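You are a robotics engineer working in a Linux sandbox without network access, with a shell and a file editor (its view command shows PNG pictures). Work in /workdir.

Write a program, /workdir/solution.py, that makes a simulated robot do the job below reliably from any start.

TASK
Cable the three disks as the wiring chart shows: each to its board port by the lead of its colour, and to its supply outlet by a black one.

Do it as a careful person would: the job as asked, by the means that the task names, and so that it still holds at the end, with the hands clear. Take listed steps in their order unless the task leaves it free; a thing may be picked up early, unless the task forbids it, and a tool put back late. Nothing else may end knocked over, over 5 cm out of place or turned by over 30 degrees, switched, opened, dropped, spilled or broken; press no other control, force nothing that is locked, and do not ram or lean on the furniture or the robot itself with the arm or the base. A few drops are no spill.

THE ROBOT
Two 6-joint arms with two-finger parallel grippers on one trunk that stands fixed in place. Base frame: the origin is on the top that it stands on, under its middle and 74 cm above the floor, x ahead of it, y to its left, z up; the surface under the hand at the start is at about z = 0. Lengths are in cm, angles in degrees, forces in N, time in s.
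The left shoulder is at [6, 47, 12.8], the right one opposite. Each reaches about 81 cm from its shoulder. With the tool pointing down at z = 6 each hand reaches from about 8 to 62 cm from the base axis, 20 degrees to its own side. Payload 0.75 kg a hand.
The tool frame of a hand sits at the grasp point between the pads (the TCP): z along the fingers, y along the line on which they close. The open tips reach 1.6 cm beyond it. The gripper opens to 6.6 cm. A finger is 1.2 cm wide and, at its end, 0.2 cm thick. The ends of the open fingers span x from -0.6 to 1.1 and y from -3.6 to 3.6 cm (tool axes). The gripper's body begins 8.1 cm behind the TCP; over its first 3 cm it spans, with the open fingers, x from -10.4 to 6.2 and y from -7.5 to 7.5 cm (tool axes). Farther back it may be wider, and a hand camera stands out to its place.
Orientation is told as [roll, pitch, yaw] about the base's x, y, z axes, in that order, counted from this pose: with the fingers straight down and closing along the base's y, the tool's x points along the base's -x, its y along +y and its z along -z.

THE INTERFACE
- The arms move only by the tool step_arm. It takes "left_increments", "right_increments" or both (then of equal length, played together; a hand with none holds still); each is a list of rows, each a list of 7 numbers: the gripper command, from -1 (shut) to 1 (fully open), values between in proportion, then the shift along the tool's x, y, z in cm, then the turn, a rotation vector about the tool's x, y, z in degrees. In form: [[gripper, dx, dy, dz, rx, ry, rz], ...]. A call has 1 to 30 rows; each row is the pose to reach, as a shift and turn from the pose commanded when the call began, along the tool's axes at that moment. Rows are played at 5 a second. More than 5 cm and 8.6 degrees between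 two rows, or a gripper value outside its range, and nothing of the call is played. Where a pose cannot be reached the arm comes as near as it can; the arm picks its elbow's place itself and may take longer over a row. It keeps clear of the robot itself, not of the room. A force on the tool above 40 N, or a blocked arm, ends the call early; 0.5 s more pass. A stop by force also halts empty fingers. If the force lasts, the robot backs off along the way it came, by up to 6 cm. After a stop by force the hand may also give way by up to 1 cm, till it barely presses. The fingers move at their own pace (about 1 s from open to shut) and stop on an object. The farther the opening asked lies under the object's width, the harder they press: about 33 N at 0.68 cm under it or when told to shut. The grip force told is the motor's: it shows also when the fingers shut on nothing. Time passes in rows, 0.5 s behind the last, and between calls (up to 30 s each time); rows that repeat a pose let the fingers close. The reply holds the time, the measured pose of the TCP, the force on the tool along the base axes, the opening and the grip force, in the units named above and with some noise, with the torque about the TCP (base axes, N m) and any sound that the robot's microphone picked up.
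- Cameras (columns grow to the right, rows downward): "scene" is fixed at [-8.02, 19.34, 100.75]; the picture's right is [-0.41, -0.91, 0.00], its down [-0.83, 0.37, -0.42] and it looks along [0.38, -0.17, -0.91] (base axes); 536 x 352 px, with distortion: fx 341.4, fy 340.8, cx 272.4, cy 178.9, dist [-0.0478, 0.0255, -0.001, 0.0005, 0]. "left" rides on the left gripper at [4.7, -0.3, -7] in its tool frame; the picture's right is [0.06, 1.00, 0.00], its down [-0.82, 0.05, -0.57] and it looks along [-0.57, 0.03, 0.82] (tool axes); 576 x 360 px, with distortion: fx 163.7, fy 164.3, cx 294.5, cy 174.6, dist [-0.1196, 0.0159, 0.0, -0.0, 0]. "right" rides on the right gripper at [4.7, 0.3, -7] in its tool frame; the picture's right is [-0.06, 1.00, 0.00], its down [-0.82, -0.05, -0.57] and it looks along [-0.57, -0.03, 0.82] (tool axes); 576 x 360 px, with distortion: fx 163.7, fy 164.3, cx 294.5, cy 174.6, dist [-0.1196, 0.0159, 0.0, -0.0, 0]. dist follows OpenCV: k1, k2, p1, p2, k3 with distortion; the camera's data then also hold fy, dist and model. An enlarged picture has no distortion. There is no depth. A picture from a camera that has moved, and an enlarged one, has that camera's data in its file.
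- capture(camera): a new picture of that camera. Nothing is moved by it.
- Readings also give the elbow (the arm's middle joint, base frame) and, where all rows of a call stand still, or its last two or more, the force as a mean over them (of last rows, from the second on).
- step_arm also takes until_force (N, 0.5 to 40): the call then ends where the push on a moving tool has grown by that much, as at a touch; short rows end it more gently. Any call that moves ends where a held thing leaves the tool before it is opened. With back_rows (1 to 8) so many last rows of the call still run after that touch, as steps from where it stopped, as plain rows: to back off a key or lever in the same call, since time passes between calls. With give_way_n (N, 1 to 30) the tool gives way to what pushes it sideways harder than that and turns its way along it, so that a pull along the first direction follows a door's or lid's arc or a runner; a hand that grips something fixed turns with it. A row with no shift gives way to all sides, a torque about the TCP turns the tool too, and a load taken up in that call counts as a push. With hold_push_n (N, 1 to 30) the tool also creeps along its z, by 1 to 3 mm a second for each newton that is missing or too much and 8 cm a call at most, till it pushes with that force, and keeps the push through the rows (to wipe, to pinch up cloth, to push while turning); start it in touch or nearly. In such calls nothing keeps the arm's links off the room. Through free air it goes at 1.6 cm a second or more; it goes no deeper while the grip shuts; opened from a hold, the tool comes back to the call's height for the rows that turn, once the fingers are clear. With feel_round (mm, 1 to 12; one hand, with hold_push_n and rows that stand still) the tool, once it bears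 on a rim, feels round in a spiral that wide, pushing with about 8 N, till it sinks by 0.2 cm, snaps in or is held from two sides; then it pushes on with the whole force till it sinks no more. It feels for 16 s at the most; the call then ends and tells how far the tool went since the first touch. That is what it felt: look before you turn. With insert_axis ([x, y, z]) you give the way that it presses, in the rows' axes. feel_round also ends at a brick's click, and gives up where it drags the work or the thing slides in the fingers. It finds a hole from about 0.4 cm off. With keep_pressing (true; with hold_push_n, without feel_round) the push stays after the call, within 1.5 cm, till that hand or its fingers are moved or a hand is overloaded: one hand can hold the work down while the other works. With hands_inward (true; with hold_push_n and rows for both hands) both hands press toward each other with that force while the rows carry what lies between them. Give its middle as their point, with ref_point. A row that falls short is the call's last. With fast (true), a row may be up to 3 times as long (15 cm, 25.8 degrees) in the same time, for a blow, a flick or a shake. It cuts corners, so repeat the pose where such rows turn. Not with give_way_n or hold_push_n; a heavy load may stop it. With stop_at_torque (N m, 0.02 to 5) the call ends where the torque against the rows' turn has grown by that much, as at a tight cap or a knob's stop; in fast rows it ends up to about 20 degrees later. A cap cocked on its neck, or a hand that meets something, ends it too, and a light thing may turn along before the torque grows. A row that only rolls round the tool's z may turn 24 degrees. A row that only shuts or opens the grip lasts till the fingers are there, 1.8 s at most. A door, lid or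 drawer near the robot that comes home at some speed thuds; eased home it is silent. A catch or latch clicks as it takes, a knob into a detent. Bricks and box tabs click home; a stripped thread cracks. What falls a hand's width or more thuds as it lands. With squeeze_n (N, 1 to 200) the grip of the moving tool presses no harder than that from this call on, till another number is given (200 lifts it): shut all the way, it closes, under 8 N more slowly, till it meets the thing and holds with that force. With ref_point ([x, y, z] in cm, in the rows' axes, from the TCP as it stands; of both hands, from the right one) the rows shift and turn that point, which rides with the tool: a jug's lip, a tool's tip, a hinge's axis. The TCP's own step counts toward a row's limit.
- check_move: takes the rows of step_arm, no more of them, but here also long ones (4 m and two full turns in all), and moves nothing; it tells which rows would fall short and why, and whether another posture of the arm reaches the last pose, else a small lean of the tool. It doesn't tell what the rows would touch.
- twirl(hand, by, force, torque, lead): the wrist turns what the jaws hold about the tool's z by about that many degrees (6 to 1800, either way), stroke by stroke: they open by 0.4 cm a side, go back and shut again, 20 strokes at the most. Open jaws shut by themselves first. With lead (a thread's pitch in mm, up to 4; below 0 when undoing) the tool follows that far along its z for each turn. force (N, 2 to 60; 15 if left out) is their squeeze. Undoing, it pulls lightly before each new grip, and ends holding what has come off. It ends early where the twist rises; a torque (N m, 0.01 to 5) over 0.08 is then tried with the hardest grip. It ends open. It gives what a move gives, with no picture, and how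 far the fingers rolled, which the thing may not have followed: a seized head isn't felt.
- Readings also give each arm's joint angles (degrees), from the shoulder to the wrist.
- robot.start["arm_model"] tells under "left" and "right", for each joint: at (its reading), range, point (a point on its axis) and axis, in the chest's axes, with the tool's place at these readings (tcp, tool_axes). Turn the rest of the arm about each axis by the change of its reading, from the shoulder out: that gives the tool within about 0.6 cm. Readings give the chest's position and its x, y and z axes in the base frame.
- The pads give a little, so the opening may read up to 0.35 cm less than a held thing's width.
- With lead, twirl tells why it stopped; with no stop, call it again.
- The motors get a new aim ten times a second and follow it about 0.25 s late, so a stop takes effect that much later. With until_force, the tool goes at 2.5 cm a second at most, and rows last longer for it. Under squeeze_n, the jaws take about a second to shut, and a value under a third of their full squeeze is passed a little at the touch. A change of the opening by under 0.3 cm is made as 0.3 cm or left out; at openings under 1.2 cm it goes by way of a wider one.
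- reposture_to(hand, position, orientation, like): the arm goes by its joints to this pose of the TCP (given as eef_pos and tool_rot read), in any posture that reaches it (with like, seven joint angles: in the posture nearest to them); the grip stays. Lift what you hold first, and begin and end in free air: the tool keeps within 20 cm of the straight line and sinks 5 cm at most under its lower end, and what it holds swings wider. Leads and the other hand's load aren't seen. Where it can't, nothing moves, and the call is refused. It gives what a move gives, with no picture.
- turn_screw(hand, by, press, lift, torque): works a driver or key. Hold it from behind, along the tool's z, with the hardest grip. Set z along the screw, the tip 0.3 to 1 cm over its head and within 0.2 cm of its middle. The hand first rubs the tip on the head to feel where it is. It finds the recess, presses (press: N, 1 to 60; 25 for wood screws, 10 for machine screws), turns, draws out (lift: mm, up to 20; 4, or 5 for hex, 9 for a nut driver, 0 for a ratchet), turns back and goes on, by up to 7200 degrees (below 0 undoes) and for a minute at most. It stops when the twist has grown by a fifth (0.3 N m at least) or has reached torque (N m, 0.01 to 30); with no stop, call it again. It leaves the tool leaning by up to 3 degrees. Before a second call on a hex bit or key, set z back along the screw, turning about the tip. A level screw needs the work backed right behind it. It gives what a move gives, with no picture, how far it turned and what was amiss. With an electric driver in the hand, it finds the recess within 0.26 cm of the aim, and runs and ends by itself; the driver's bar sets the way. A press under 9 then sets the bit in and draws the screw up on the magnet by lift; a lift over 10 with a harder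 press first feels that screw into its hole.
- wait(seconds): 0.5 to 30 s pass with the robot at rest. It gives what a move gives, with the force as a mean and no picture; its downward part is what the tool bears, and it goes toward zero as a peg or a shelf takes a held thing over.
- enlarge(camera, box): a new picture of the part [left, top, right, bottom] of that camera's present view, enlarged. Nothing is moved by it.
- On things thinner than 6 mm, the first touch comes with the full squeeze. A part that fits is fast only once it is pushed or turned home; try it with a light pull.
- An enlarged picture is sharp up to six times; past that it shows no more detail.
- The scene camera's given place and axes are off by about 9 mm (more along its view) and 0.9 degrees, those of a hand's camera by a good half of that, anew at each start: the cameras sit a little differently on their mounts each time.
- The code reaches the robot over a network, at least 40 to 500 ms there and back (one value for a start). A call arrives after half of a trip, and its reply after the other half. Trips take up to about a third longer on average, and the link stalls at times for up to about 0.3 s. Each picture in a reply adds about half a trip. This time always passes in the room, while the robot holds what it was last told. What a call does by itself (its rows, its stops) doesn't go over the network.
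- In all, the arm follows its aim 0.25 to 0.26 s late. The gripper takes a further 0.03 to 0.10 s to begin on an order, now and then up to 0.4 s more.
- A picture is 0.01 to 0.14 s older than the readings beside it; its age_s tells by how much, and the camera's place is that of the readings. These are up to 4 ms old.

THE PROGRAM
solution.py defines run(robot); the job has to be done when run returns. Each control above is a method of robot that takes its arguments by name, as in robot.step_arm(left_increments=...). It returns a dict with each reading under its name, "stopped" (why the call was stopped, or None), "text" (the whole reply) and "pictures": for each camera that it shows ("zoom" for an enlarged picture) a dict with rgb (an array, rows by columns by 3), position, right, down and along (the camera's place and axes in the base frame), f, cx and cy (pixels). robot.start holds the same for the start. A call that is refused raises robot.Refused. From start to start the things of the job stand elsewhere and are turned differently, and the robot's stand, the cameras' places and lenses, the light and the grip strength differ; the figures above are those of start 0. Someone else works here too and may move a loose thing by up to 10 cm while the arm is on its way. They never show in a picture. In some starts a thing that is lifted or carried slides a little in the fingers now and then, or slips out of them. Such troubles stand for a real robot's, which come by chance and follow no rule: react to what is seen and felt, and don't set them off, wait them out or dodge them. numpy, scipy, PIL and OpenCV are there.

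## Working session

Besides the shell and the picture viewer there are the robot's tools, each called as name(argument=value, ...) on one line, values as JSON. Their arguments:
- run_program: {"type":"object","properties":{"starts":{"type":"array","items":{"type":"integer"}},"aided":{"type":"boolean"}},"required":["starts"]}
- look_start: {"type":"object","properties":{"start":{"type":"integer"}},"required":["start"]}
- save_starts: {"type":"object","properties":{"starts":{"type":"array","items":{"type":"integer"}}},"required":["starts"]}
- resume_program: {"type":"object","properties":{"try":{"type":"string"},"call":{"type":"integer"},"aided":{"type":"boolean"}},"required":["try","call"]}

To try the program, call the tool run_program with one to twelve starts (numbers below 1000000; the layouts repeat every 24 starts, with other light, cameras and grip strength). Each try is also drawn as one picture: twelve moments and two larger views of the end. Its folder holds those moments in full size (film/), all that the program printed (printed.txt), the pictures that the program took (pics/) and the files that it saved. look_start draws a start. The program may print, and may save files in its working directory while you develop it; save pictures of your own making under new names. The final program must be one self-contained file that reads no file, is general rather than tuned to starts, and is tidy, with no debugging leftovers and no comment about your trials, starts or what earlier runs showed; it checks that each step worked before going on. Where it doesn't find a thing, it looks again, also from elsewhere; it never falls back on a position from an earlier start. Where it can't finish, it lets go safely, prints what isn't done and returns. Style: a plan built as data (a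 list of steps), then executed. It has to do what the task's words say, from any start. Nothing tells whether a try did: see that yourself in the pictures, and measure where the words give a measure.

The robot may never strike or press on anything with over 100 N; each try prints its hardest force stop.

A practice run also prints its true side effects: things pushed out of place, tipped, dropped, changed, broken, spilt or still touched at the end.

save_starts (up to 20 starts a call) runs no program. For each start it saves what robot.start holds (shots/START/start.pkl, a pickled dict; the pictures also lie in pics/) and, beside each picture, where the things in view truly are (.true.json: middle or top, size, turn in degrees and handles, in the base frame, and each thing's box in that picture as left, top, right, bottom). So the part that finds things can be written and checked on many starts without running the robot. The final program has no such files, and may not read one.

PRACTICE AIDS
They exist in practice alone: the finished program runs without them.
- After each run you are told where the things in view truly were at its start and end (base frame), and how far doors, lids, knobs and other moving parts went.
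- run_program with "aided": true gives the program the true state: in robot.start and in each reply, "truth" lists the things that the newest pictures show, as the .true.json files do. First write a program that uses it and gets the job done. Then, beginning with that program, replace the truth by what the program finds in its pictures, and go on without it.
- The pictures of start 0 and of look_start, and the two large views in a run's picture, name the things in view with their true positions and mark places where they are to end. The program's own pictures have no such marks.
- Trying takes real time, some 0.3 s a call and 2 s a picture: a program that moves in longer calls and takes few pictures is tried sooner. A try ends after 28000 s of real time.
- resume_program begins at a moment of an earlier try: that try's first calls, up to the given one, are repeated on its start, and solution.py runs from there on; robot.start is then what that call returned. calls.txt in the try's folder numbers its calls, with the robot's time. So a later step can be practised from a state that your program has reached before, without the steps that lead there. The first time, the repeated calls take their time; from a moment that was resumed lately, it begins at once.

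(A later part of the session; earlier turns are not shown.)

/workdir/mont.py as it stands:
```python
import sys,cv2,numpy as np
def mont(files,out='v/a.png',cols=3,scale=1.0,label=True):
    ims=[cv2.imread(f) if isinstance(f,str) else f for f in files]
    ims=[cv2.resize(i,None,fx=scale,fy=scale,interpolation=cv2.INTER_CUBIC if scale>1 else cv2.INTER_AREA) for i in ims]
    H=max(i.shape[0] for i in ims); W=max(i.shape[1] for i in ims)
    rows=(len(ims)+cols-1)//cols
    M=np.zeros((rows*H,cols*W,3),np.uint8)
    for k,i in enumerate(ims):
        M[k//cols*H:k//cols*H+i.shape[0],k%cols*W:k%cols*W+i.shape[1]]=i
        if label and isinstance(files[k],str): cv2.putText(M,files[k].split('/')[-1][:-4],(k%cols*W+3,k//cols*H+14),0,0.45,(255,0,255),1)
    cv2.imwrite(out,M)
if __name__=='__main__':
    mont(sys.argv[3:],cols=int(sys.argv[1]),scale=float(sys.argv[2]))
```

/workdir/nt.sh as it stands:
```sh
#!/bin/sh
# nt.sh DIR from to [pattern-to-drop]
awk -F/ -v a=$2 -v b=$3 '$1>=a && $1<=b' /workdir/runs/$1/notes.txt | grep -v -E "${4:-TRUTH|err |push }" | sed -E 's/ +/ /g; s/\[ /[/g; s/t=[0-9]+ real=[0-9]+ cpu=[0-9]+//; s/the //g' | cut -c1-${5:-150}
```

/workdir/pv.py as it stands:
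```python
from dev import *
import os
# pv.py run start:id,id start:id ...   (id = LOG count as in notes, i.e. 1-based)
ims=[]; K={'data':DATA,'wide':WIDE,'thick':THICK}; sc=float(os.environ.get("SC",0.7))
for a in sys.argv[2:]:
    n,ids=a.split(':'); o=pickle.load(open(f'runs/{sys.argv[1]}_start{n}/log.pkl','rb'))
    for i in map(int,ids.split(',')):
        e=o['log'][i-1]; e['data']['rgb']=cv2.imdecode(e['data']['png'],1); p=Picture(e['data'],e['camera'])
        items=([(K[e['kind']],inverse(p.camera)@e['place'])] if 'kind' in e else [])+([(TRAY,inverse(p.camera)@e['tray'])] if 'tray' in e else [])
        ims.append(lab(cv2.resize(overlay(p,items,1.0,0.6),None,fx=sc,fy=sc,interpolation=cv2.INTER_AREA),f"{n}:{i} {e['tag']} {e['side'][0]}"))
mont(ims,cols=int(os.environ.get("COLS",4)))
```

View /workdir/v/a.png

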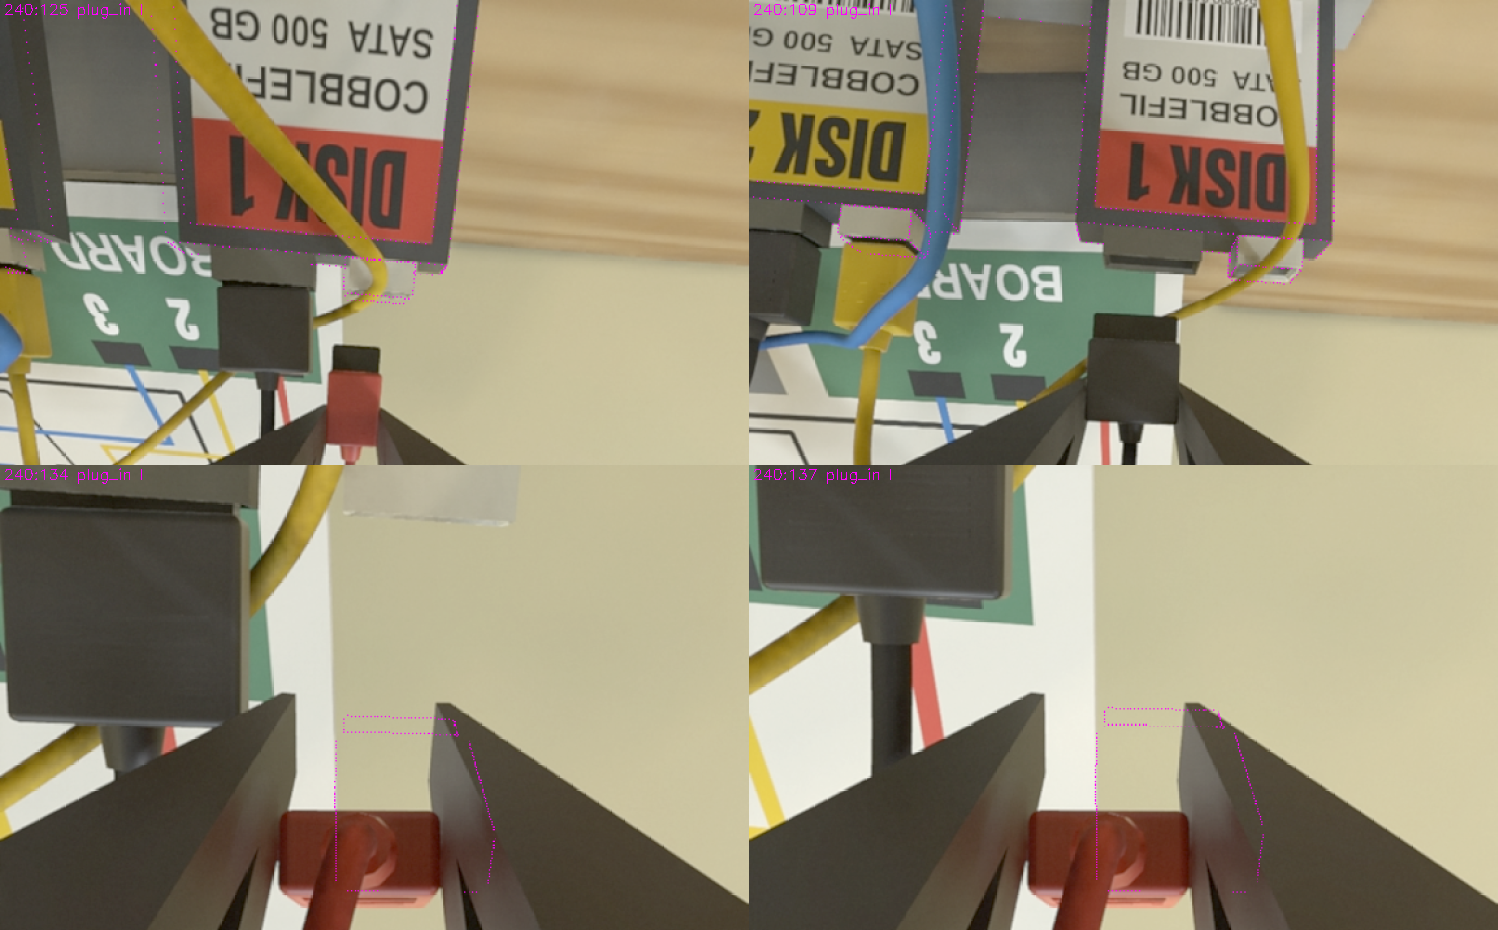

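```bash
cd /workdir && ./nt.sh 040_start261 1000 2410 'TRUTH|err |push |stage' 210; echo; ./nt.sh 040_start243 1020 1480 'TRUTH|err |push |stage' 250
```

```text
1010/404/92 hanging 0.62 [3.15 0.27 1.42] [0.21 0.14 -0.97] 21.6
1018/406/93 close in 0.91 [-0.02 0.13 0.01 -1.49 0.23 -0.05]
1021/408/94 close in 0.94 [-0. 0.02 -0.05 0.46 0.52 0.74]
1025/410/94 at grasp [-0.13 -0.04 -0.03 0.1 -0.01 -0.04] [-2.6 -11.8 -0.3]
1027/412/95 hold 2.38 1.0 [-0.14 0.01 -0.04 -0.53 0.1 -0.94] [-0.36 0.01 -2.11]
1027/413/95 PLUG_IN right power socket of disk 2 95 
1041/417/95 above [('held', array([8.89, -1.4 , 30.25])), ('pinched', array([12.89, 16.6 , 25.25]))]
1041/418/95 tray 0.82 0.15
1045/420/96 hold 2.38 0.82 [-0.01 0.01 0.01 0.25 0.5 0.02] [-0.33 -0.01 -2.12]
1045/421/97 socket 0.84 [-0.01 -0.15 -0.18 0.14 0.03 0.22]
1045/421/97 spot (0, 0)
1064/430/97 heard: snap plug_in
1082/436/97 HAND_OVER right supply outlet 2 97 
1082/437/98 hold 1.47 0.91 [-0. -0.01 -0. 0.47 0.16 0.05] [-0.16 0.01 -1.33]
1094/440/99 hold 1.47 0.9 [0.03 0. 0.02 0. 0.36 -0.6 ] [-0.18 0.01 -1.35]
1094/440/99 handing [23.51 3.12 26.46] [0.42 0.89 0.19] [45.03 3.16 99.96 67.62 66.61 85.97]
1108/443/100 close in 0.92 [0.03 0. -0.07 -0.24 3.95 -0.05]
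1111/445/101 close in 0.93 [0.09 -0. -0.08 0.09 0.59 0.02]
1115/447/101 at grasp [-0.28 0.03 0.08 0.21 -0.55 0.42] [-4.4 -10.4 -3.1]
1117/448/101 against giver [0.07 -0.06 -0.13 -0.14 4.66 0.01] 1.47
1127/452/102 hold 1.47 1.0 [0.06 -0.01 -0.05 0.19 0.37 -0.15] [-0.45 0. -2.23]
1127/453/102 PLUG_IN right supply outlet 2 102 
1143/455/102 above [('seated', array([8.91, -1.53, 17.42])), ('held', array([-2.05, -9.01, 26.22]))]
1143/456/102 tray 0.85 0.18
1148/458/103 hold 1.47 0.85 [0.02 -0.01 0.02 0.25 -3.04 -0.06] [-0.59 -0. -2.23]
1148/459/104 socket 0.72 [-0.06 -0.14 -0.23 0.13 0.39 0.21]
1148/459/104 spot (0, 0)
1165/467/104 heard: snap plug_in
1230/483/107 SCAN  [('blaw', 0.86, 0.0, 44.0, -24.0), ('blat', 0.84, 0.0, 48.0, -22.0)]
1230/483/107 PICK right power socket of disk 1 107 
1234/485/108 close in 0.96 [0.12 -0.03 -0.04 0.34 5.95 -0.13]
1237/487/109 close in 0.94 [-0.06 0. -0.01 -0.05 -0.74 -0.27]
1241/489/109 at grasp [-0.16 0.06 -0.18 -0.11 0.04 0.42] [7.3 -3. 14. ]
1243/491/110 hold 2.38 0.96 [-0.04 0.01 -0.01 -0.49 1.57 0.15] [0.09 0.01 -2.37]
1276/503/110 HAND_OVER left power socket of disk 1 110 
1276/504/111 hold 2.38 0.98 [-0.08 -0. -0. 0.36 -5.51 0.76] [-0.06 0. -2.38]
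1292/507/112 hold 2.38 0.99 [-0.03 -0. -0.22 0.02 -1.03 -0.4 ] [0.05 -0. -2.15]
1292/507/112 handing [4.83 11.1 37.18] [-0.38 0.32 0.87] [70.62 21. 70.24 86.59 68.75 89.57]
1300/509/113 close in 0.88 [0.18 0.12 -0. -0.23 1.61 -0.35]
1302/511/114 close in 0.77 [-0.09 -0.03 -0.09 0.58 -0.81 -0.13]
1306/513/114 at grasp [0.01 -0.12 0.03 0.05 -0.36 0.03] [-6.4 -11.3 10.6]
1308/514/114 against giver [0.04 0.06 -0.06 0.34 0.85 -0.59] 2.38
1320/518/115 hold 2.38 0.98 [0.01 -0. 0.02 -0.6 -0.27 0.28] [-0.04 0.02 -1.35]
1320/519/115 TAKE right supply outlet 1 115 
1324/520/115 meeting [9.41 8. 17. ] -70.0 [105.62 -25.82 81.46 -31.56 71.92 30.04]
1338/525/117 hanging 0.55 [2.92 0.56 1.32] [0.18 0.18 -0.97] 22.06
1344/527/118 close in 0.89 [0.04 0.12 0.01 -1.7 -1.77 -0.64]
1347/529/119 close in 0.84 [-0.08 -0. 0. -0.03 -0.18 1.76]
1351/531/119 at grasp [0.38 -0.04 0.21 -0.09 0.5 0.16] [-5.1 -12.8 -3.3]
1353/533/120 hold 1.47 0.88 [-0.08 -0.01 -0.02 0.3 0.12 0.7 ] [-0.05 0.01 -1.48]
1353/534/120 LET_GO left power socket of disk 1 120 
1380/540/120 TAKE left power socket of disk 1 120 
1385/541/120 meeting [1.41 18. 11. ] 130.0 [82.81 34.86 46.82 -82.99 -46.04 -88.93]
1418/549/122 hanging 0.46 [-2.8 -1.77 0.45] [-0.63 -0.51 -0.59] -17.63
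1457/555/123 close in 0.99 [0.1 -0.03 -0.33 3.37 0.43 -1.9 ]
1459/557/124 close in 0.99 [0.03 0. -0.02 0.01 0.18 0.14]
1462/559/125 close in 0.98 [-0. -0.02 0.08 -0.13 0.35 0.6 ]
1466/561/125 at grasp [-0.01 -0.11 0.01 -0.11 0.2 -0.12] [5.1 -11.7 -0.4]
1468/563/126 hold 2.38 0.98 [0.01 -0.02 0.05 0.7 0.25 0.15] [-0.34 -0. -1.94]
1468/564/126 PLUG_IN left power socket of disk 1 126 
1474/565/126 ASTRAY [('l', array([77., 10., 109., 41., 92., 154.]), array([-0., 0., -0., -0., -0., -0.])), ('r', array([97., 11., 91., -12., 28., -166.]), array([-0., 5., -10., -21., -26., 37.]))]
1474/565/126 !! black lead from power socket of disk 1 to supply outlet 1: right hand out of reach, approached as far as arm can: row 12 (row 12: arm would meet robot's body; short by 1.9 cm and 5.0 degrees)
1476/568/127 hold 2.38 0.98 [-0. 0. -0. -0.05 -0.08 0.12] [-0.34 -0. -1.94]
1476/569/128 hold 1.47 1.0 [0.01 -0.01 0. 0.45 0.27 -0.03] [-0.05 0.01 -1.49]
1476/570/128 PLUG_IN left power socket of disk 1 128 
1476/570/128 RESYNC right False [97. 17. 81. -31. 1. -131.] [-0. 0. -0. -2. 0. 2.]
1482/572/128 ASTRAY [('l', array([77., 11., 109., 41., 92., 154.]), array([0., -0., -0., 0., -0., 0.])), ('r', array([97., 11., 91., -12., 27., -166.]), array([0., 6., -10., -19., -23., 33.]))]
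1482/572/128 !! black lead from power socket of disk 1 to supply outlet 1: right hand out of reach, approached as far as arm can: row 2 (row 2: arm would meet robot's body; short by 0.6 cm and 2.0 degrees)
1484/575/129 hold 2.38 0.98 [-0. 0.01 0.01 -0.04 0.05 -0.05] [-0.33 -0.01 -1.94]
1484/576/130 hold 1.47 1.0 [0.01 0. -0.01 0.08 -0.15 0.01] [-0.07 0.01 -1.48]
1484/577/130 PLUG_IN left power socket of disk 1 130 
1484/577/130 RESYNC right False [97. 17. 81. -31. 4. -133.] [0. 0. -0. 1. 0. -1.]
1502/581/130 ASTRAY [('l', array([77., 10., 109., 41., 92., 154.]), array([0., 0., 0., -0., -0., -0.])), ('r', array([86., 15., 85., -151., -39., 138.]), array([-0., -1., 0., -0., 0., -16.]))]
1502/581/130 !! black lead from power socket of disk 1 to supply outlet 1: right hand out of reach, approached as far as arm can: row 16 (row 16: arm would meet other arm; short by 0.1 cm and 3.0 degrees)
1505/584/131 hold 2.38 0.98 [-0. 0.01 0. -0.12 0.11 0.01] [-0.33 -0.01 -1.94]
1505/585/132 hold 1.47 0.58 [-1.18 0.04 -0.49 0.48 -52.77 -0.06] [-0.11 -0.05 -1.49]
1505/586/132 !! let_go: there is no free way for arm
1511/588/132 ASTRAY [('l', array([73., 10., 95., 40., 106., 159.]), array([5., 0., 14., -0., -13., -5.])), ('r', array([85., 13., 86., -151., -38., 122.]), array([-0., 0., -0., -0., -0., 0.]))]
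1511/588/132 !! withdraw: left hand out of reach, approached as far as arm can: row 2 (row 2: arm would meet other arm; short by 1.2 cm and 0.0 degrees)
1511/588/132 RESYNC left False [77. 10. 109. 39. 93. 154.] [-0. 0. 0. 0. -0. -0.]
1511/588/132 !! get_in_step: reposture_to was refused: it found no way there; nothing moved
1516/589/132 ASTRAY [('l', array([12., -22., 105., 0., 88., 12.]), array([31., 14., 2., 21., 2., 65.])), ('r', array([85., 13., 86., -151., -38., 122.]), array([-4., 1., -2., -1., 2., -2.]))]
1516/589/132 !! rest: stopped in row 18 (left hand): force on tool passed its limit at 40 N (readings are from after stop); commanded pose is now measured one
1516/589/132 RESYNC right False [81. 14. 84. -152. -36. 120.] [-0. 0. -0. -0. -0. -0.]
1544/596/132 RESYNC left False [43. -8. 107. 21. 90. 77.] [-0. 0. -0. -0. 0. -0.]
1619/616/138 SCAN  [('blat', 0.6, 0.3, 14.0, -8.0)]
1619/616/138 DRAG left power socket of disk 1 138 
1630/620/138 at grasp [-0.04 -0.11 -0.16 -0.09 0.1 -0.25] [-1. -5.6 14.7]
1720/643/144 SCAN  []
1720/643/144 DRAG left power socket of disk 1 144 
1743/649/144 at grasp [0.14 0.01 -0.18 -0.06 0.27 0.11] [-0.2 4.7 20.9]
1744/650/144 ASTRAY [('l', array([39., -15., 152., 5., 42., -137.]), array([-0., -1., -1., -1., 1., -0.])), ('r', array([12., -22., 105., 0., 88., 12.]), array([0., -0., -0., -0., -0., 0.]))]
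1744/650/144 !! black lead from power socket of disk 1 to supply outlet 1: stopped in row 1 (left hand): force on tool passed its limit at 51 N (readings are from after stop); commanded pose is now measured one
1751/654/144 RESYNC left False [39. -29. 141. 4. 67. -137.] [-1. -1. -0. -0. 1. -1.]
1767/659/144 RESYNC right False [12. -19. 85. -0. 105. 12.] [-0. -1. -0. 0. 0. -0.]
1770/662/144 tray 0.83 0.17
1838/679/150 SCAN  []
1838/679/150 DRAG left power socket of disk 1 150 
1850/683/150 at grasp [0. -0.08 -0.23 0.25 -0.4 0.32] [-5.9 4. 28.4]
1933/706/156 SCAN  [('blat', 0.43, 0.53, 14.0, -8.0)]
1933/706/156 DRAG left power socket of disk 1 156 
1944/710/156 at grasp [0.06 -0.07 -0.19 0.08 0.05 -0.04] [3.1 -2.5 13.5]
2030/734/162 SCAN  [('blat', 0.45, 0.29, 14.0, -8.0)]
2030/734/162 DRAG left power socket of disk 1 162 
2052/740/162 at grasp [0.01 -0.04 -0.17 -0.08 0.07 -0.25] [2. -0.3 17.9]
2147/764/168 SCAN  [('blat', 0.57, 0.24, 14.0, -8.0)]
2147/764/168 DRAG left power socket of disk 1 168 
2159/768/168 at grasp [-0.08 -0.04 -0.18 0.39 -0.01 -0.02] [-1.9 -2.4 30.8]
2160/769/168 ASTRAY [('l', array([34., -12., 149., 5., 42., 37.]), array([-1., -1., -1., 0., 0., -1.])), ('r', array([12., -22., 105., 0., 88., 12.]), array([-0., -0., -0., -0., -0., -0.]))]
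2160/769/168 !! black lead from power socket of disk 1 to supply outlet 1: stopped in row 1 (left hand): force on tool passed its limit at 50 N (readings are from after stop); commanded pose is now measured one
2167/773/168 RESYNC left False [34. -26. 139. 5. 66. 36.] [-0. -0. -0. -0. 0. 0.]
2176/777/168 RESYNC right False [11. -19. 85. -0. 105. 12.] [-0. -1. -0. 0. 0. -0.]
2179/780/168 tray 0.84 0.16
2185/782/169 SCAN  [('redd', 0.85, 0.0, 23.0, 20.0), ('redd', 0.64, 0.0, 18.0, 21.0)]
2185/782/169 PICK left data socket of disk 1 169 
2189/784/170 close in 0.95 [-0.02 -0.18 -0.11 -0.03 0.31 0.11]
2192/786/171 close in 0.98 [-0.01 -0. -0.04 0.02 0.09 0.04]
2196/788/171 at grasp [-0.08 -0.13 -0.14 -0.18 -0.08 0.38] [-11.3 13.5 14.3]
2198/790/172 hold 1.47 1.0 [0.05 0.01 0.08 0.02 0.03 -0.17] [0.04 -0.01 -2.24]
2232/802/172 TAKE right board port 1 172 
2241/804/172 meeting [9.41 -6. 17. ] -90.0 [84.74 3.9 69.39 11.22 27.07 168.96]
2255/809/174 hanging 0.73 [0.87 0.1 -1.16] [-0.11 0.01 -0.99] -4.63
2260/811/175 close in 0.97 [0.06 0.1 -0.06 -0.46 0.45 -2.5 ]
2263/813/176 close in 0.98 [0.09 0.03 -0.1 0.24 0.18 0.83]
2267/815/176 at grasp [-0.22 -0.03 -0.01 0.07 -0.42 0.56] [1.2 -5.3 1.8]
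2269/817/177 hold 1.47 1.0 [0.02 -0. -0.03 0.26 0.39 -0.29] [-0.42 -0.01 -2.09]
2269/818/177 PLUG_IN left data socket of disk 1 177 
2295/823/177 above [('held', array([8.89, 12.3 , 30.24])), ('held', array([12.89, -2.7 , 29.24]))]
2295/824/177 tray 0.83 0.09
2299/826/178 hold 1.47 1.0 [0.1 0. -0.01 -0.08 2.95 0.39] [0.05 -0.01 -2.23]
2299/827/179 socket 0.89 [-0.09 0.09 -0.05 0.18 -0.13 0.18]
2299/827/179 spot (0, 0)
2316/835/179 heard: snap plug_in
2328/840/179 PLUG_IN right board port 1 179 
2334/841/179 above [('seated', array([8.97, 12.41, 17.3 ])), ('held', array([0. , 12.7 , 20.91]))]
2334/842/179 tray 0.79 0.32
2339/844/180 hold 1.47 1.0 [0.02 0. -0.01 -0.43 0.07 -0.76] [-0.44 -0. -2.09]
2339/845/181 socket 0.66 [-0.03 0.03 -0.2 -0.11 0.56 -0.07]
2339/845/181 spot (0, 0)
2356/853/181 heard: snap plug_in
2374/860/181 tray 0.83 0.18
2381/862/182 stands out 0.92 0.64 [0.4 0.01 0.17] [0.17 0.09 0.07 -1.39 0.67 -0.31] [-0.01 0.18 -0.12]
2381/862/182 INSPECT board port 3 182 -0.17
2384/864/183 stands out 0.87 0.61 [0.4 -0. 0.16] [0.02 -0.17 0.19 -0.5 1.44 -0.08] [-0.13 0.16 -0.06]
2384/864/183 INSPECT board port 2 183 -0.16
2386/866/184 stands out 0.83 0.64 [0.4 0.01 0.17] [0.05 0.18 0.21 -0.3 1.55 0.18] [-0.11 0.18 -0.11]
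2386/866/184 INSPECT board port 1 184 -0.17
2390/868/185 stands out 0.98 0.77 [0.4 0.02 0.06] [0.26 0.26 0.09 -0.64 2.56 0.68] [0.04 0.04 -0.07]
2390/868/185 INSPECT data socket of disk 2 185 -0.06
2393/870/186 stands out 0.73 0.87 [0.4 0.03 0.06] [0.08 -0.04 0.03 -1.12 1.36 0.14] [-0.02 0.02 -0.1 ]
2393/870/186 INSPECT data socket of disk 1 186 -0.06
2403/872/186 !! ENOUGH
2403/872/186 !! END  {'snap': 10}

1024/485/109 hanging 0.71 [-2.51 -0.08 -0.25] [-0.21 -0.01 -0.98] -0.07
1029/487/110 close in 0.87 [0.12 -0.06 -0.14 -0.07 -1.8 0.52]
1031/489/111 close in 0.8 [-0.03 0. 0.06 -0.06 0.03 -0.06]
1033/491/111 at grasp [-0.19 -0.07 -0.01 0.21 -0.47 -0.16] [-1.1 -6.8 0.6]
1035/493/112 hold 1.48 0.93 [-0.02 0.01 -0. 0.16 -0.24 0.53] [-0.34 -0.01 -2.04]
1035/494/112 LET_GO left power socket of disk 1 112 
1065/501/112 TAKE left power socket of disk 1 112 
1065/501/112 meeting [11.26 12. 17. ] 90.0 [83.3 19.69 46.97 11.09 33.95 169.31]
1078/506/114 hanging 0.32 [1.94 -0.13 4.56] [0.88 -0.48 0.01] -27.73
1094/509/115 hanging 0.18 [1.76 1.72 5.01] [0.34 -0.62 -0.71] -15.18
1094/509/115 hanging 0.19 [2.69 -1.86 3.72] [-0.92 -0.37 -0.15] 22.71
1118/513/116 hanging 0.34 [6.61 -1.2 -7.15] [0.44 -0.38 -0.81] 3.08
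1118/513/116 hanging 0.28 [0.86 -0.26 -0.54] [-0.99 0.1 -0.09] -6.07
1136/515/116 ASTRAY [('l', array([88., 20., 75., -19., 107., -99.]), array([1., -1., 1., -1., -1., 18.])), ('r', array([84., 20., 47., 10., 32., 167.]), array([0., 0., -0., -0., 1., -0.]))]
1136/515/116 !! black lead from power socket of disk 1 to supply outlet 1: left hand out of reach, approached as far as arm can: row 20 (row 20: arm would meet other arm; short by 0.3 cm and 8.0 degrees)
1138/518/117 hold 1.48 0.97 [-0.02 -0.02 0.02 -0.23 1.7 -0.01] [-0.26 0.02 -2.07]
1140/520/117 ASTRAY [('l', array([92., 25., 51., -23., 124., -87.]), array([-3., -6., 26., 3., -19., 6.])), ('r', array([84., 20., 47., 9., 33., 167.]), array([0., 0., -0., 0., -0., -0.]))]
1140/520/117 !! withdraw: left hand out of reach, approached as far as arm can: row 1 (row 1: arm would meet other arm; short by 1.2 cm and 1.0 degrees)
1140/520/117 RESYNC left False [89. 19. 76. -20. 106. -81.] [-0. 0. -0. -0. -0. -0.]
1175/526/117 TAKE left power socket of disk 1 117 
1175/526/117 RESYNC right False [84. 20. 47. 9. 33. 167.] [0. 0. -0. 0. -0. -0.]
1184/529/117 meeting [11.26 12. 11. ] 110.0 [75.09 15.34 77.48 108.04 36.28 73.24]
1196/534/119 hanging 0.46 [1.67 0.66 4.3 ] [0.98 -0.22 0.02] -30.23
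1209/537/120 close in 0.54 [0.08 -0.09 0.15 0.27 0.03 -0.1 ]
1212/539/121 close in 0.14 [0.81 -0.39 0.26 1.01 -0.39 0.73]
1212/539/121 !! black lead from power socket of disk 1 to supply outlet 1: plug isn't where it was
1213/542/122 hold 1.48 0.96 [-0.03 -0.01 0. 0.58 -0.97 0.6 ] [-0.26 0. -2.07]
1232/548/122 tray 0.69 0.04
1232/548/122 TAKE left power socket of disk 1 122 
1238/550/122 meeting [15.25 0. 17. ] 70.0 [84.83 -10.15 98.4 64.23 -17.52 114.04]
1250/555/124 hanging 0.23 [2.33 -0.1 5.01] [-0.89 0.41 -0.17] -3.13
1261/558/125 hanging 0.3 [5.22 7.43 -5.07] [0.5 0.31 -0.81] 6.52
1261/558/125 hanging 0.28 [0.27 -1.05 3.38] [0.06 -0.03 -1. ] -29.37
1270/560/126 hanging 0.19 [-1.42 5.81 -0.02] [0.53 0.06 -0.85] 54.88
1270/560/126 hanging 0.33 [9.5 4.88 -13.08] [-0.84 0.03 -0.55] -68.94
1288/562/126 meeting [15.25 5. 15. ] -148.94 [76.52 -13.74 80.13 59.74 25.77 126.51]
1302/567/128 hanging 0.3 [5.2 -2.2 3.82] [-0.56 -0.06 0.83] -36.55
1308/569/129 hanging 0.39 [8.6 -0.76 -7.36] [-1. 0.06 -0.05] 73.79
1308/569/129 hanging 0.44 [4.13 1.53 0.49] [-0.88 0.06 0.47] -34.97
1322/571/129 meeting [15.25 5. 13. ] 41.08 [48.42 3.9 65.47 100.54 91.81 111.04]
1336/577/131 hanging 0.31 [7.71 4.32 -1.9 ] [-0.29 -0.15 0.95] 59.35
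1342/579/132 hanging 0.23 [-9.29 -4.19 -4.38] [0.19 0.5 0.84] -52.24
1342/579/132 hanging 0.2 [4.23 6.61 8.33] [-0.32 -0.76 0.57] -52.05
1353/581/133 hanging 0.36 [9.34 0.32 -9.3 ] [-0.99 0.09 0.08] 47.69
1353/581/133 hanging 0.3 [-11.27 -6.07 -7.18] [0.19 0.08 0.98] -72.23
1363/583/134 hanging 0.17 [-12.31 -0.1 -9.97] [-0.02 0.54 0.84] -43.43
1363/583/134 hanging 0.42 [3.76 3.49 -2.26] [-0.21 0.56 0.8 ] -44.98
1381/585/134 ASTRAY [('l', array([12., -22., 105., 0., 88., 12.]), array([0., 0., -0., -0., 1., 0.])), ('r', array([115., 7., 61., 98., -47., 65.]), array([-1., 0., 0., -0., 1., 0.]))]
1381/585/134 !! black lead from power socket of disk 1 to supply outlet 1: right hand out of reach, approached as far as arm can: row 23 (row 23: arm would meet robot's body; short by 0.3 cm and 1.0 degrees)
1382/588/135 hold 1.48 0.91 [0.12 -0. -0.03 -0.01 3.37 0.15] [-0.26 0.01 -2.06]
1386/590/135 RESYNC left False [13. -19. 85. -0. 106. 12.] [-0. -2. -0. 0. -0. -0.]
1389/593/135 tray 0.89 0.03
1389/593/135 RESYNC right False [115. 7. 61. 98. -46. 65.] [0. 0. -0. -0. -0. 0.]
1389/593/135 !! get_in_step: reposture_to was refused: it found no way there; nothing moved
1401/595/135 RESYNC right False [91. -12. 77. -5. 106. 26.] [-0. -0. -1. 0. -0. -0.]
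```

```bash
cd /workdir && export OMP_NUM_THREADS=1 && cat sp.py && ls runs/040_start261/snap* runs/040_start243/snap* | sed 's/.*start//' | tr '\n' ' '; SC=0.62 COLS=4 python3 pv.py 040 243:113,114,118,119,120,121,123,124 261:121,122,123,124
```

```text
import cv2,glob,sys
from mont import mont
ims=[]
for a in sys.argv[2:]:
    n,ts=a.split(':'); fs=sorted(glob.glob(f'runs/{sys.argv[1]}_start{n}/snap_*.jpg'))
    for t in map(int,ts.split(',')):
        f=min(fs,key=lambda f:abs(int(f.split('snap_')[1][:4])-t))
        im=((cv2.imread(f)/255.)**0.6*255).astype('uint8'); cv2.putText(im,n+':'+f.split('snap_')[1][:-4],(3,14),0,0.5,(255,0,255),1); ims.append(im)
mont(ims,cols=3)
243/snap_0151_pick.jpg 243/snap_0199_take.jpg 243/snap_0250_plug_in.jpg 243/snap_0288_plug_in.jpg 243/snap_0335_pick.jpg 243/snap_0385_take.jpg 243/snap_0435_plug_in.jpg 243/snap_0471_plug_in.jpg 243/snap_0518_pick.jpg 243/snap_0563_hand_over.jpg 243/snap_0600_take.jpg 243/snap_0640_plug_in.jpg 243/snap_0678_hand_over.jpg 243/snap_0710_plug_in.jpg 243/snap_0754_pick.jpg 243/snap_0802_hand_over.jpg 243/snap_0836_take.jpg 243/snap_0878_plug_in.jpg 243/snap_0918_hand_over.jpg 243/snap_0954_plug_in.jpg 243/snap_1002_pick.jpg 243/snap_1035_take.jpg 243/snap_1065_let_go.jpg 243/snap_1136_take.jpg 243/snap_1212_take.jpg 243/snap_1381_take.jpg 243/snap_1527_pick.jpg 243/snap_1590_take.jpg 243/snap_1645_plug_in.jpg 243/snap_1688_plug_in.jpg 243/snap_1735_pick.jpg 243/snap_1771_take.jpg 243/snap_1834_plug_in.jpg 243/snap_1876_plug_in.jpg 261/snap_0158_pick.jpg 261/snap_0198_take.jpg 261/snap_0267_plug_in.jpg 261/snap_0314_plug_in.jpg 261/snap_0376_pick.jpg 261/snap_0422_take.jpg 261/snap_0489_plug_in.jpg 261/snap_0524_plug_in.jpg 261/snap_0578_pick.jpg 261/snap_0618_hand_over.jpg 261/snap_0659_take.jpg 261/snap_0714_plug_in.jpg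 261/snap_0753_hand_over.jpg 261/snap_0803_plug_in.jpg 261/snap_0822_pick.jpg 261/snap_0943_pick.jpg 261/snap_0984_hand_over.jpg 261/snap_1027_take.jpg 261/snap_1082_plug_in.jpg 261/snap_1127_hand_over.jpg 261/snap_1182_plug_in.jpg 261/snap_1276_pick.jpg 261/snap_1320_hand_over.jpg 261/snap_1353_take.jpg 261/snap_1380_let_go.jpg 261/snap_1468_take.jpg 261/snap_1474_plug_in.jpg 261/snap_1482_plug_in.jpg 261/snap_1502_plug_in.jpg 261/snap_1646_drag.jpg 261/snap_1744_drag.jpg 261/snap_1861_drag.jpg 261/snap_1956_drag.jpg 261/snap_2068_drag.jpg 261/snap_2160_drag.jpg 261/snap_2232_pick.jpg 261/snap_2269_take.jpg 261/snap_2328_plug_in.jpg 261/snap_2374_plug_in.jpg 
```

View /workdir/v/a.png

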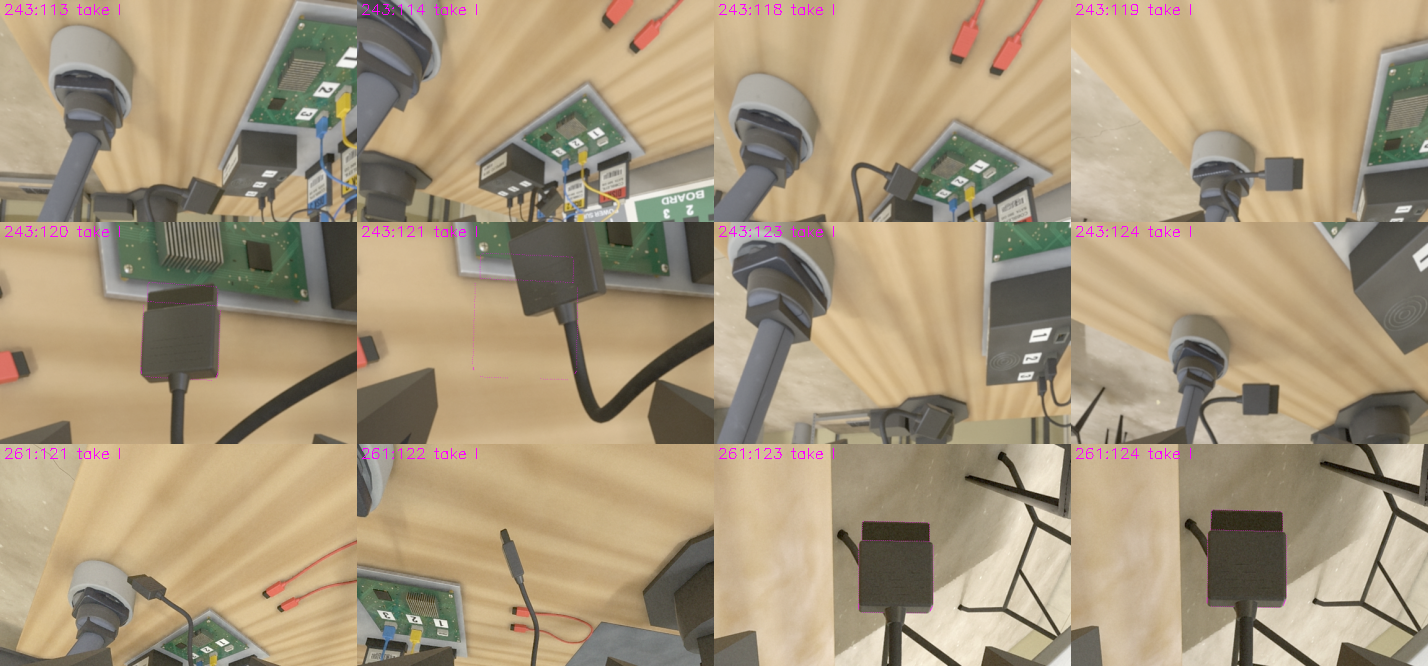

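```bash
cd /workdir && export OMP_NUM_THREADS=1 && python3 sp.py 040 261:1468,1502,1646,1861,2068,2160 && cp v/a.png v/b.png; ./nt.sh 040_start240 1560 2410 'TRUTH|err |push |stage|tray' 170; ./nt.sh 040_start243 960 1005;  ./nt.sh 040_start243 1400 1530
```

```text
1660/727/148 SCAN  [('redd', 0.8, 0.0, 14.0, -3.0), ('redd', 0.57, 0.01, 10.0, -10.0)]
1660/727/148 PICK right board port 1 148 
1672/730/149 close in 0.41 [-0.2 0.49 0.32 3.27 0.22 -0.24]
1674/732/150 close in 0.43 [0.03 -0.02 0.02 -0.07 0.3 -0.13]
1677/734/151 close in 0.41 [0.23 -0.09 -0.31 0.06 0.01 -0.64]
1679/736/152 close in 0.44 [-0.01 -0. 0. 0.02 0.08 -0.18]
1682/738/152 at grasp [0.05 -0.13 -0.01 0.27 0.21 -0.14] [0.7 -6.2 2.9]
1684/739/152 !! red lead from data socket of disk 1 to board port 1: right hand has no good hold of plug
1686/741/152 !! check_hold: right hand has no good hold of plug
1686/741/152 !! check_grip: right hand has no good hold of plug
1745/763/158 SCAN  [('redd', 0.72, 0.0, 14.0, -3.0), ('redd', 0.44, 0.0, 10.0, -10.0)]
1745/763/158 PICK right board port 1 158 
1756/766/159 close in 0.33 [0.01 0.2 0.6 1.97 -0.24 -0.24]
1756/766/159 !! red lead from data socket of disk 1 to board port 1: plug isn't where it was
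1819/790/165 SCAN  [('redd', 0.68, 0.0, 14.0, -3.0)]
1819/790/165 DRAG right data socket of disk 1 165 
1842/796/165 at grasp [0.03 -0. -0.01 -0.01 -0.18 -0.3 ] [0.5 -12.1 5.4]
1937/822/171 SCAN  [('redd', 0.8, 0.01, 15.0, -3.0), ('redd', 0.58, 0.0, 16.0, -14.0)]
1937/822/171 PICK left data socket of disk 1 171 
1959/827/172 close in 0.29 [0.03 -0.25 -0.37 2.17 0.27 -0.02]
1959/827/172 !! red lead from data socket of disk 1 to board port 1: plug isn't where it was
2057/856/178 SCAN  [('redd', 0.76, 0.01, 15.0, -3.0), ('redd', 0.59, 0.0, 16.0, -14.0)]
2057/856/178 PICK left data socket of disk 1 178 
2080/861/179 close in 0.49 [0. -0.29 -0.3 4.86 -0.12 0.25]
2082/863/180 close in 0.49 [-0. -0. 0.01 -0.07 0.11 0.1 ]
2084/865/181 close in 0.55 [0.57 -0.09 -0.13 0.11 -1.32 -0.53]
2087/867/182 close in 0.7 [0.13 0. -0.04 -0.13 0.34 -0.36]
2090/869/182 at grasp [-0.07 0.14 0.08 0.2 -0.05 0.02] [-1.4 10.2 3.1]
2092/870/182 !! red lead from data socket of disk 1 to board port 1: left hand has no good hold of plug
2094/872/182 !! check_hold: left hand has no good hold of plug
2094/872/182 !! check_grip: left hand has no good hold of plug
2156/894/188 SCAN  [('redd', 0.78, 0.02, 15.0, -4.0), ('redd', 0.51, 0.0, 16.0, -14.0)]
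2156/894/188 DRAG right data socket of disk 1 188 
2175/899/188 at grasp [-0.04 0. -0.03 -0.06 -0.04 -0.23] [-0.7 -11.6 3.6]
2197/908/189 stands out 0.85 0.56 [0.4 0.02 0.16] [0.1 -0.03 0.14 -0.8 0.37 -0. ] [0. 0.12 -0.07]
2197/908/189 INSPECT board port 3 189 -0.16
2199/910/190 stands out 0.92 0.64 [0.4 -0.01 0.16] [0.12 -0.25 0.19 -0.21 1.13 -0.1 ] [-0.01 0.14 -0.08]
2199/910/190 INSPECT board port 2 190 -0.16
2203/912/191 stands out 0.84 0.81 [0.4 0.03 -0.1 ] [-0.01 -0. -0.01 2.37 0.94 -0.31] [0.05 -0.03 -0.1 ]
2203/912/191 INSPECT data socket of disk 2 191 0.1
2206/914/192 stands out 1.0 0.79 [0.4 0.02 -0.06] [-0.01 -0.3 -0.04 1.37 0.39 -0.29] [0.08 -0.02 -0.15]
2206/914/192 INSPECT power socket of disk 1 192 0.06
2215/917/193 stands out 0.88 0.71 [0.54 0.01 0.08] [0.07 0.04 -0.02 1.83 0.83 -1.31] [0.07 0.04 -0.18]
2215/917/193 INSPECT supply outlet 3 193 -0.08
2217/919/194 stands out 0.84 0.68 [0.54 0.02 0.2 ] [-0.03 0.07 0.16 1.38 -0.57 -0.17] [0.05 0.05 -0.21]
2217/919/194 INSPECT supply outlet 2 194 -0.2
2219/921/195 stands out 0.78 0.71 [0.54 0.02 0.2 ] [0.15 0.23 0.16 -1.27 1.41 -0.39] [0.06 0.06 -0.22]
2219/921/195 INSPECT supply outlet 1 195 -0.2
2222/923/196 stands out 1.0 0.86 [0.4 0. 0.06] [0.08 0.19 -0.02 0.74 3.02 0.17] [0.01 -0.01 -0.1 ]
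2222/923/196 INSPECT power socket of disk 3 196 -0.06
2225/925/197 stands out 1.0 0.86 [0.4 0.01 0.05] [-0.3 0.25 0.01 0.32 -0.46 0.32] [0.06 -0. -0.09]
2225/925/197 INSPECT data socket of disk 3 197 -0.05
2229/927/198 stands out 0.88 0.68 [0.4 0.01 0.06] [0.07 0.22 0.01 0.67 2.79 -0.11] [0.02 -0. -0.14]
2229/927/198 INSPECT power socket of disk 2 198 -0.06
2272/942/204 SCAN  [('redd', 0.49, 0.0, 15.0, -14.0)]
2272/942/204 PICK right board port 1 204 
2278/944/205 close in 0.31 [-0.01 -0.06 -0.12 0.2 -0.17 0.16]
2278/944/205 !! red lead from data socket of disk 1 to board port 1: plug isn't where it was
2335/967/211 SCAN  [('redd', 0.52, 0.0, 15.0, -14.0)]
2335/967/211 PICK right board port 1 211 
2342/969/212 close in 0.31 [-0.21 -0.02 -0.08 0.01 -0.18 0.14]
2342/969/212 !! red lead from data socket of disk 1 to board port 1: plug isn't where it was
2404/987/214 !! ENOUGH
2404/987/214 !! END  {'snap': 10, 'pop': 0}
962/461/104 SCAN  [('blaw', 0.88, 0.0, 12.0, -18.0), ('blat', 0.83, 0.0, 17.0, -17.0)]
962/461/104 PICK left power socket of disk 1 104 
983/466/105 close in 0.97 [-0.07 -0.07 0.12 0.74 0.33 0. ]
986/468/106 close in 0.92 [0.01 0.01 0. 0.06 -0.52 -0.19]
988/470/106 at grasp [0.48 0.01 -0.39 0.28 1.23 -0.21] [0.9 -4.4 5.1]
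990/472/107 hold 2.37 0.94 [0.01 -0.02 -0.04 0.25 0.25 0.43] [0.41 0. -2.49]
1002/478/107 TAKE right supply outlet 1 107 
1401/595/135 RESYNC right False [91. -12. 77. -5. 106. 26.] [-0. -0. -1. 0. -0. -0.]
1484/620/141 SCAN  [('blat', 0.7, 0.0, 1.0, 8.0), ('blaw', 0.84, 0.0, 12.0, 12.0)]
1484/620/141 PICK left power socket of disk 1 141 
1494/623/142 close in 0.88 [-0.1 0.08 0.11 0.48 2.45 0.29]
1496/625/143 close in 0.86 [-0.19 -0.05 -0.01 0.12 1.72 0.13]
1498/627/143 at grasp [0.03 -0.06 -0.03 0.04 0.1 0.1 ] [1.9 -2.6 4.3]
1500/629/144 hold 2.38 0.72 [-0.17 0.04 -0.44 -0.93 -1.54 0.26] [0.01 -0.01 -1.73]
1527/640/144 TAKE right supply outlet 1 144 
```

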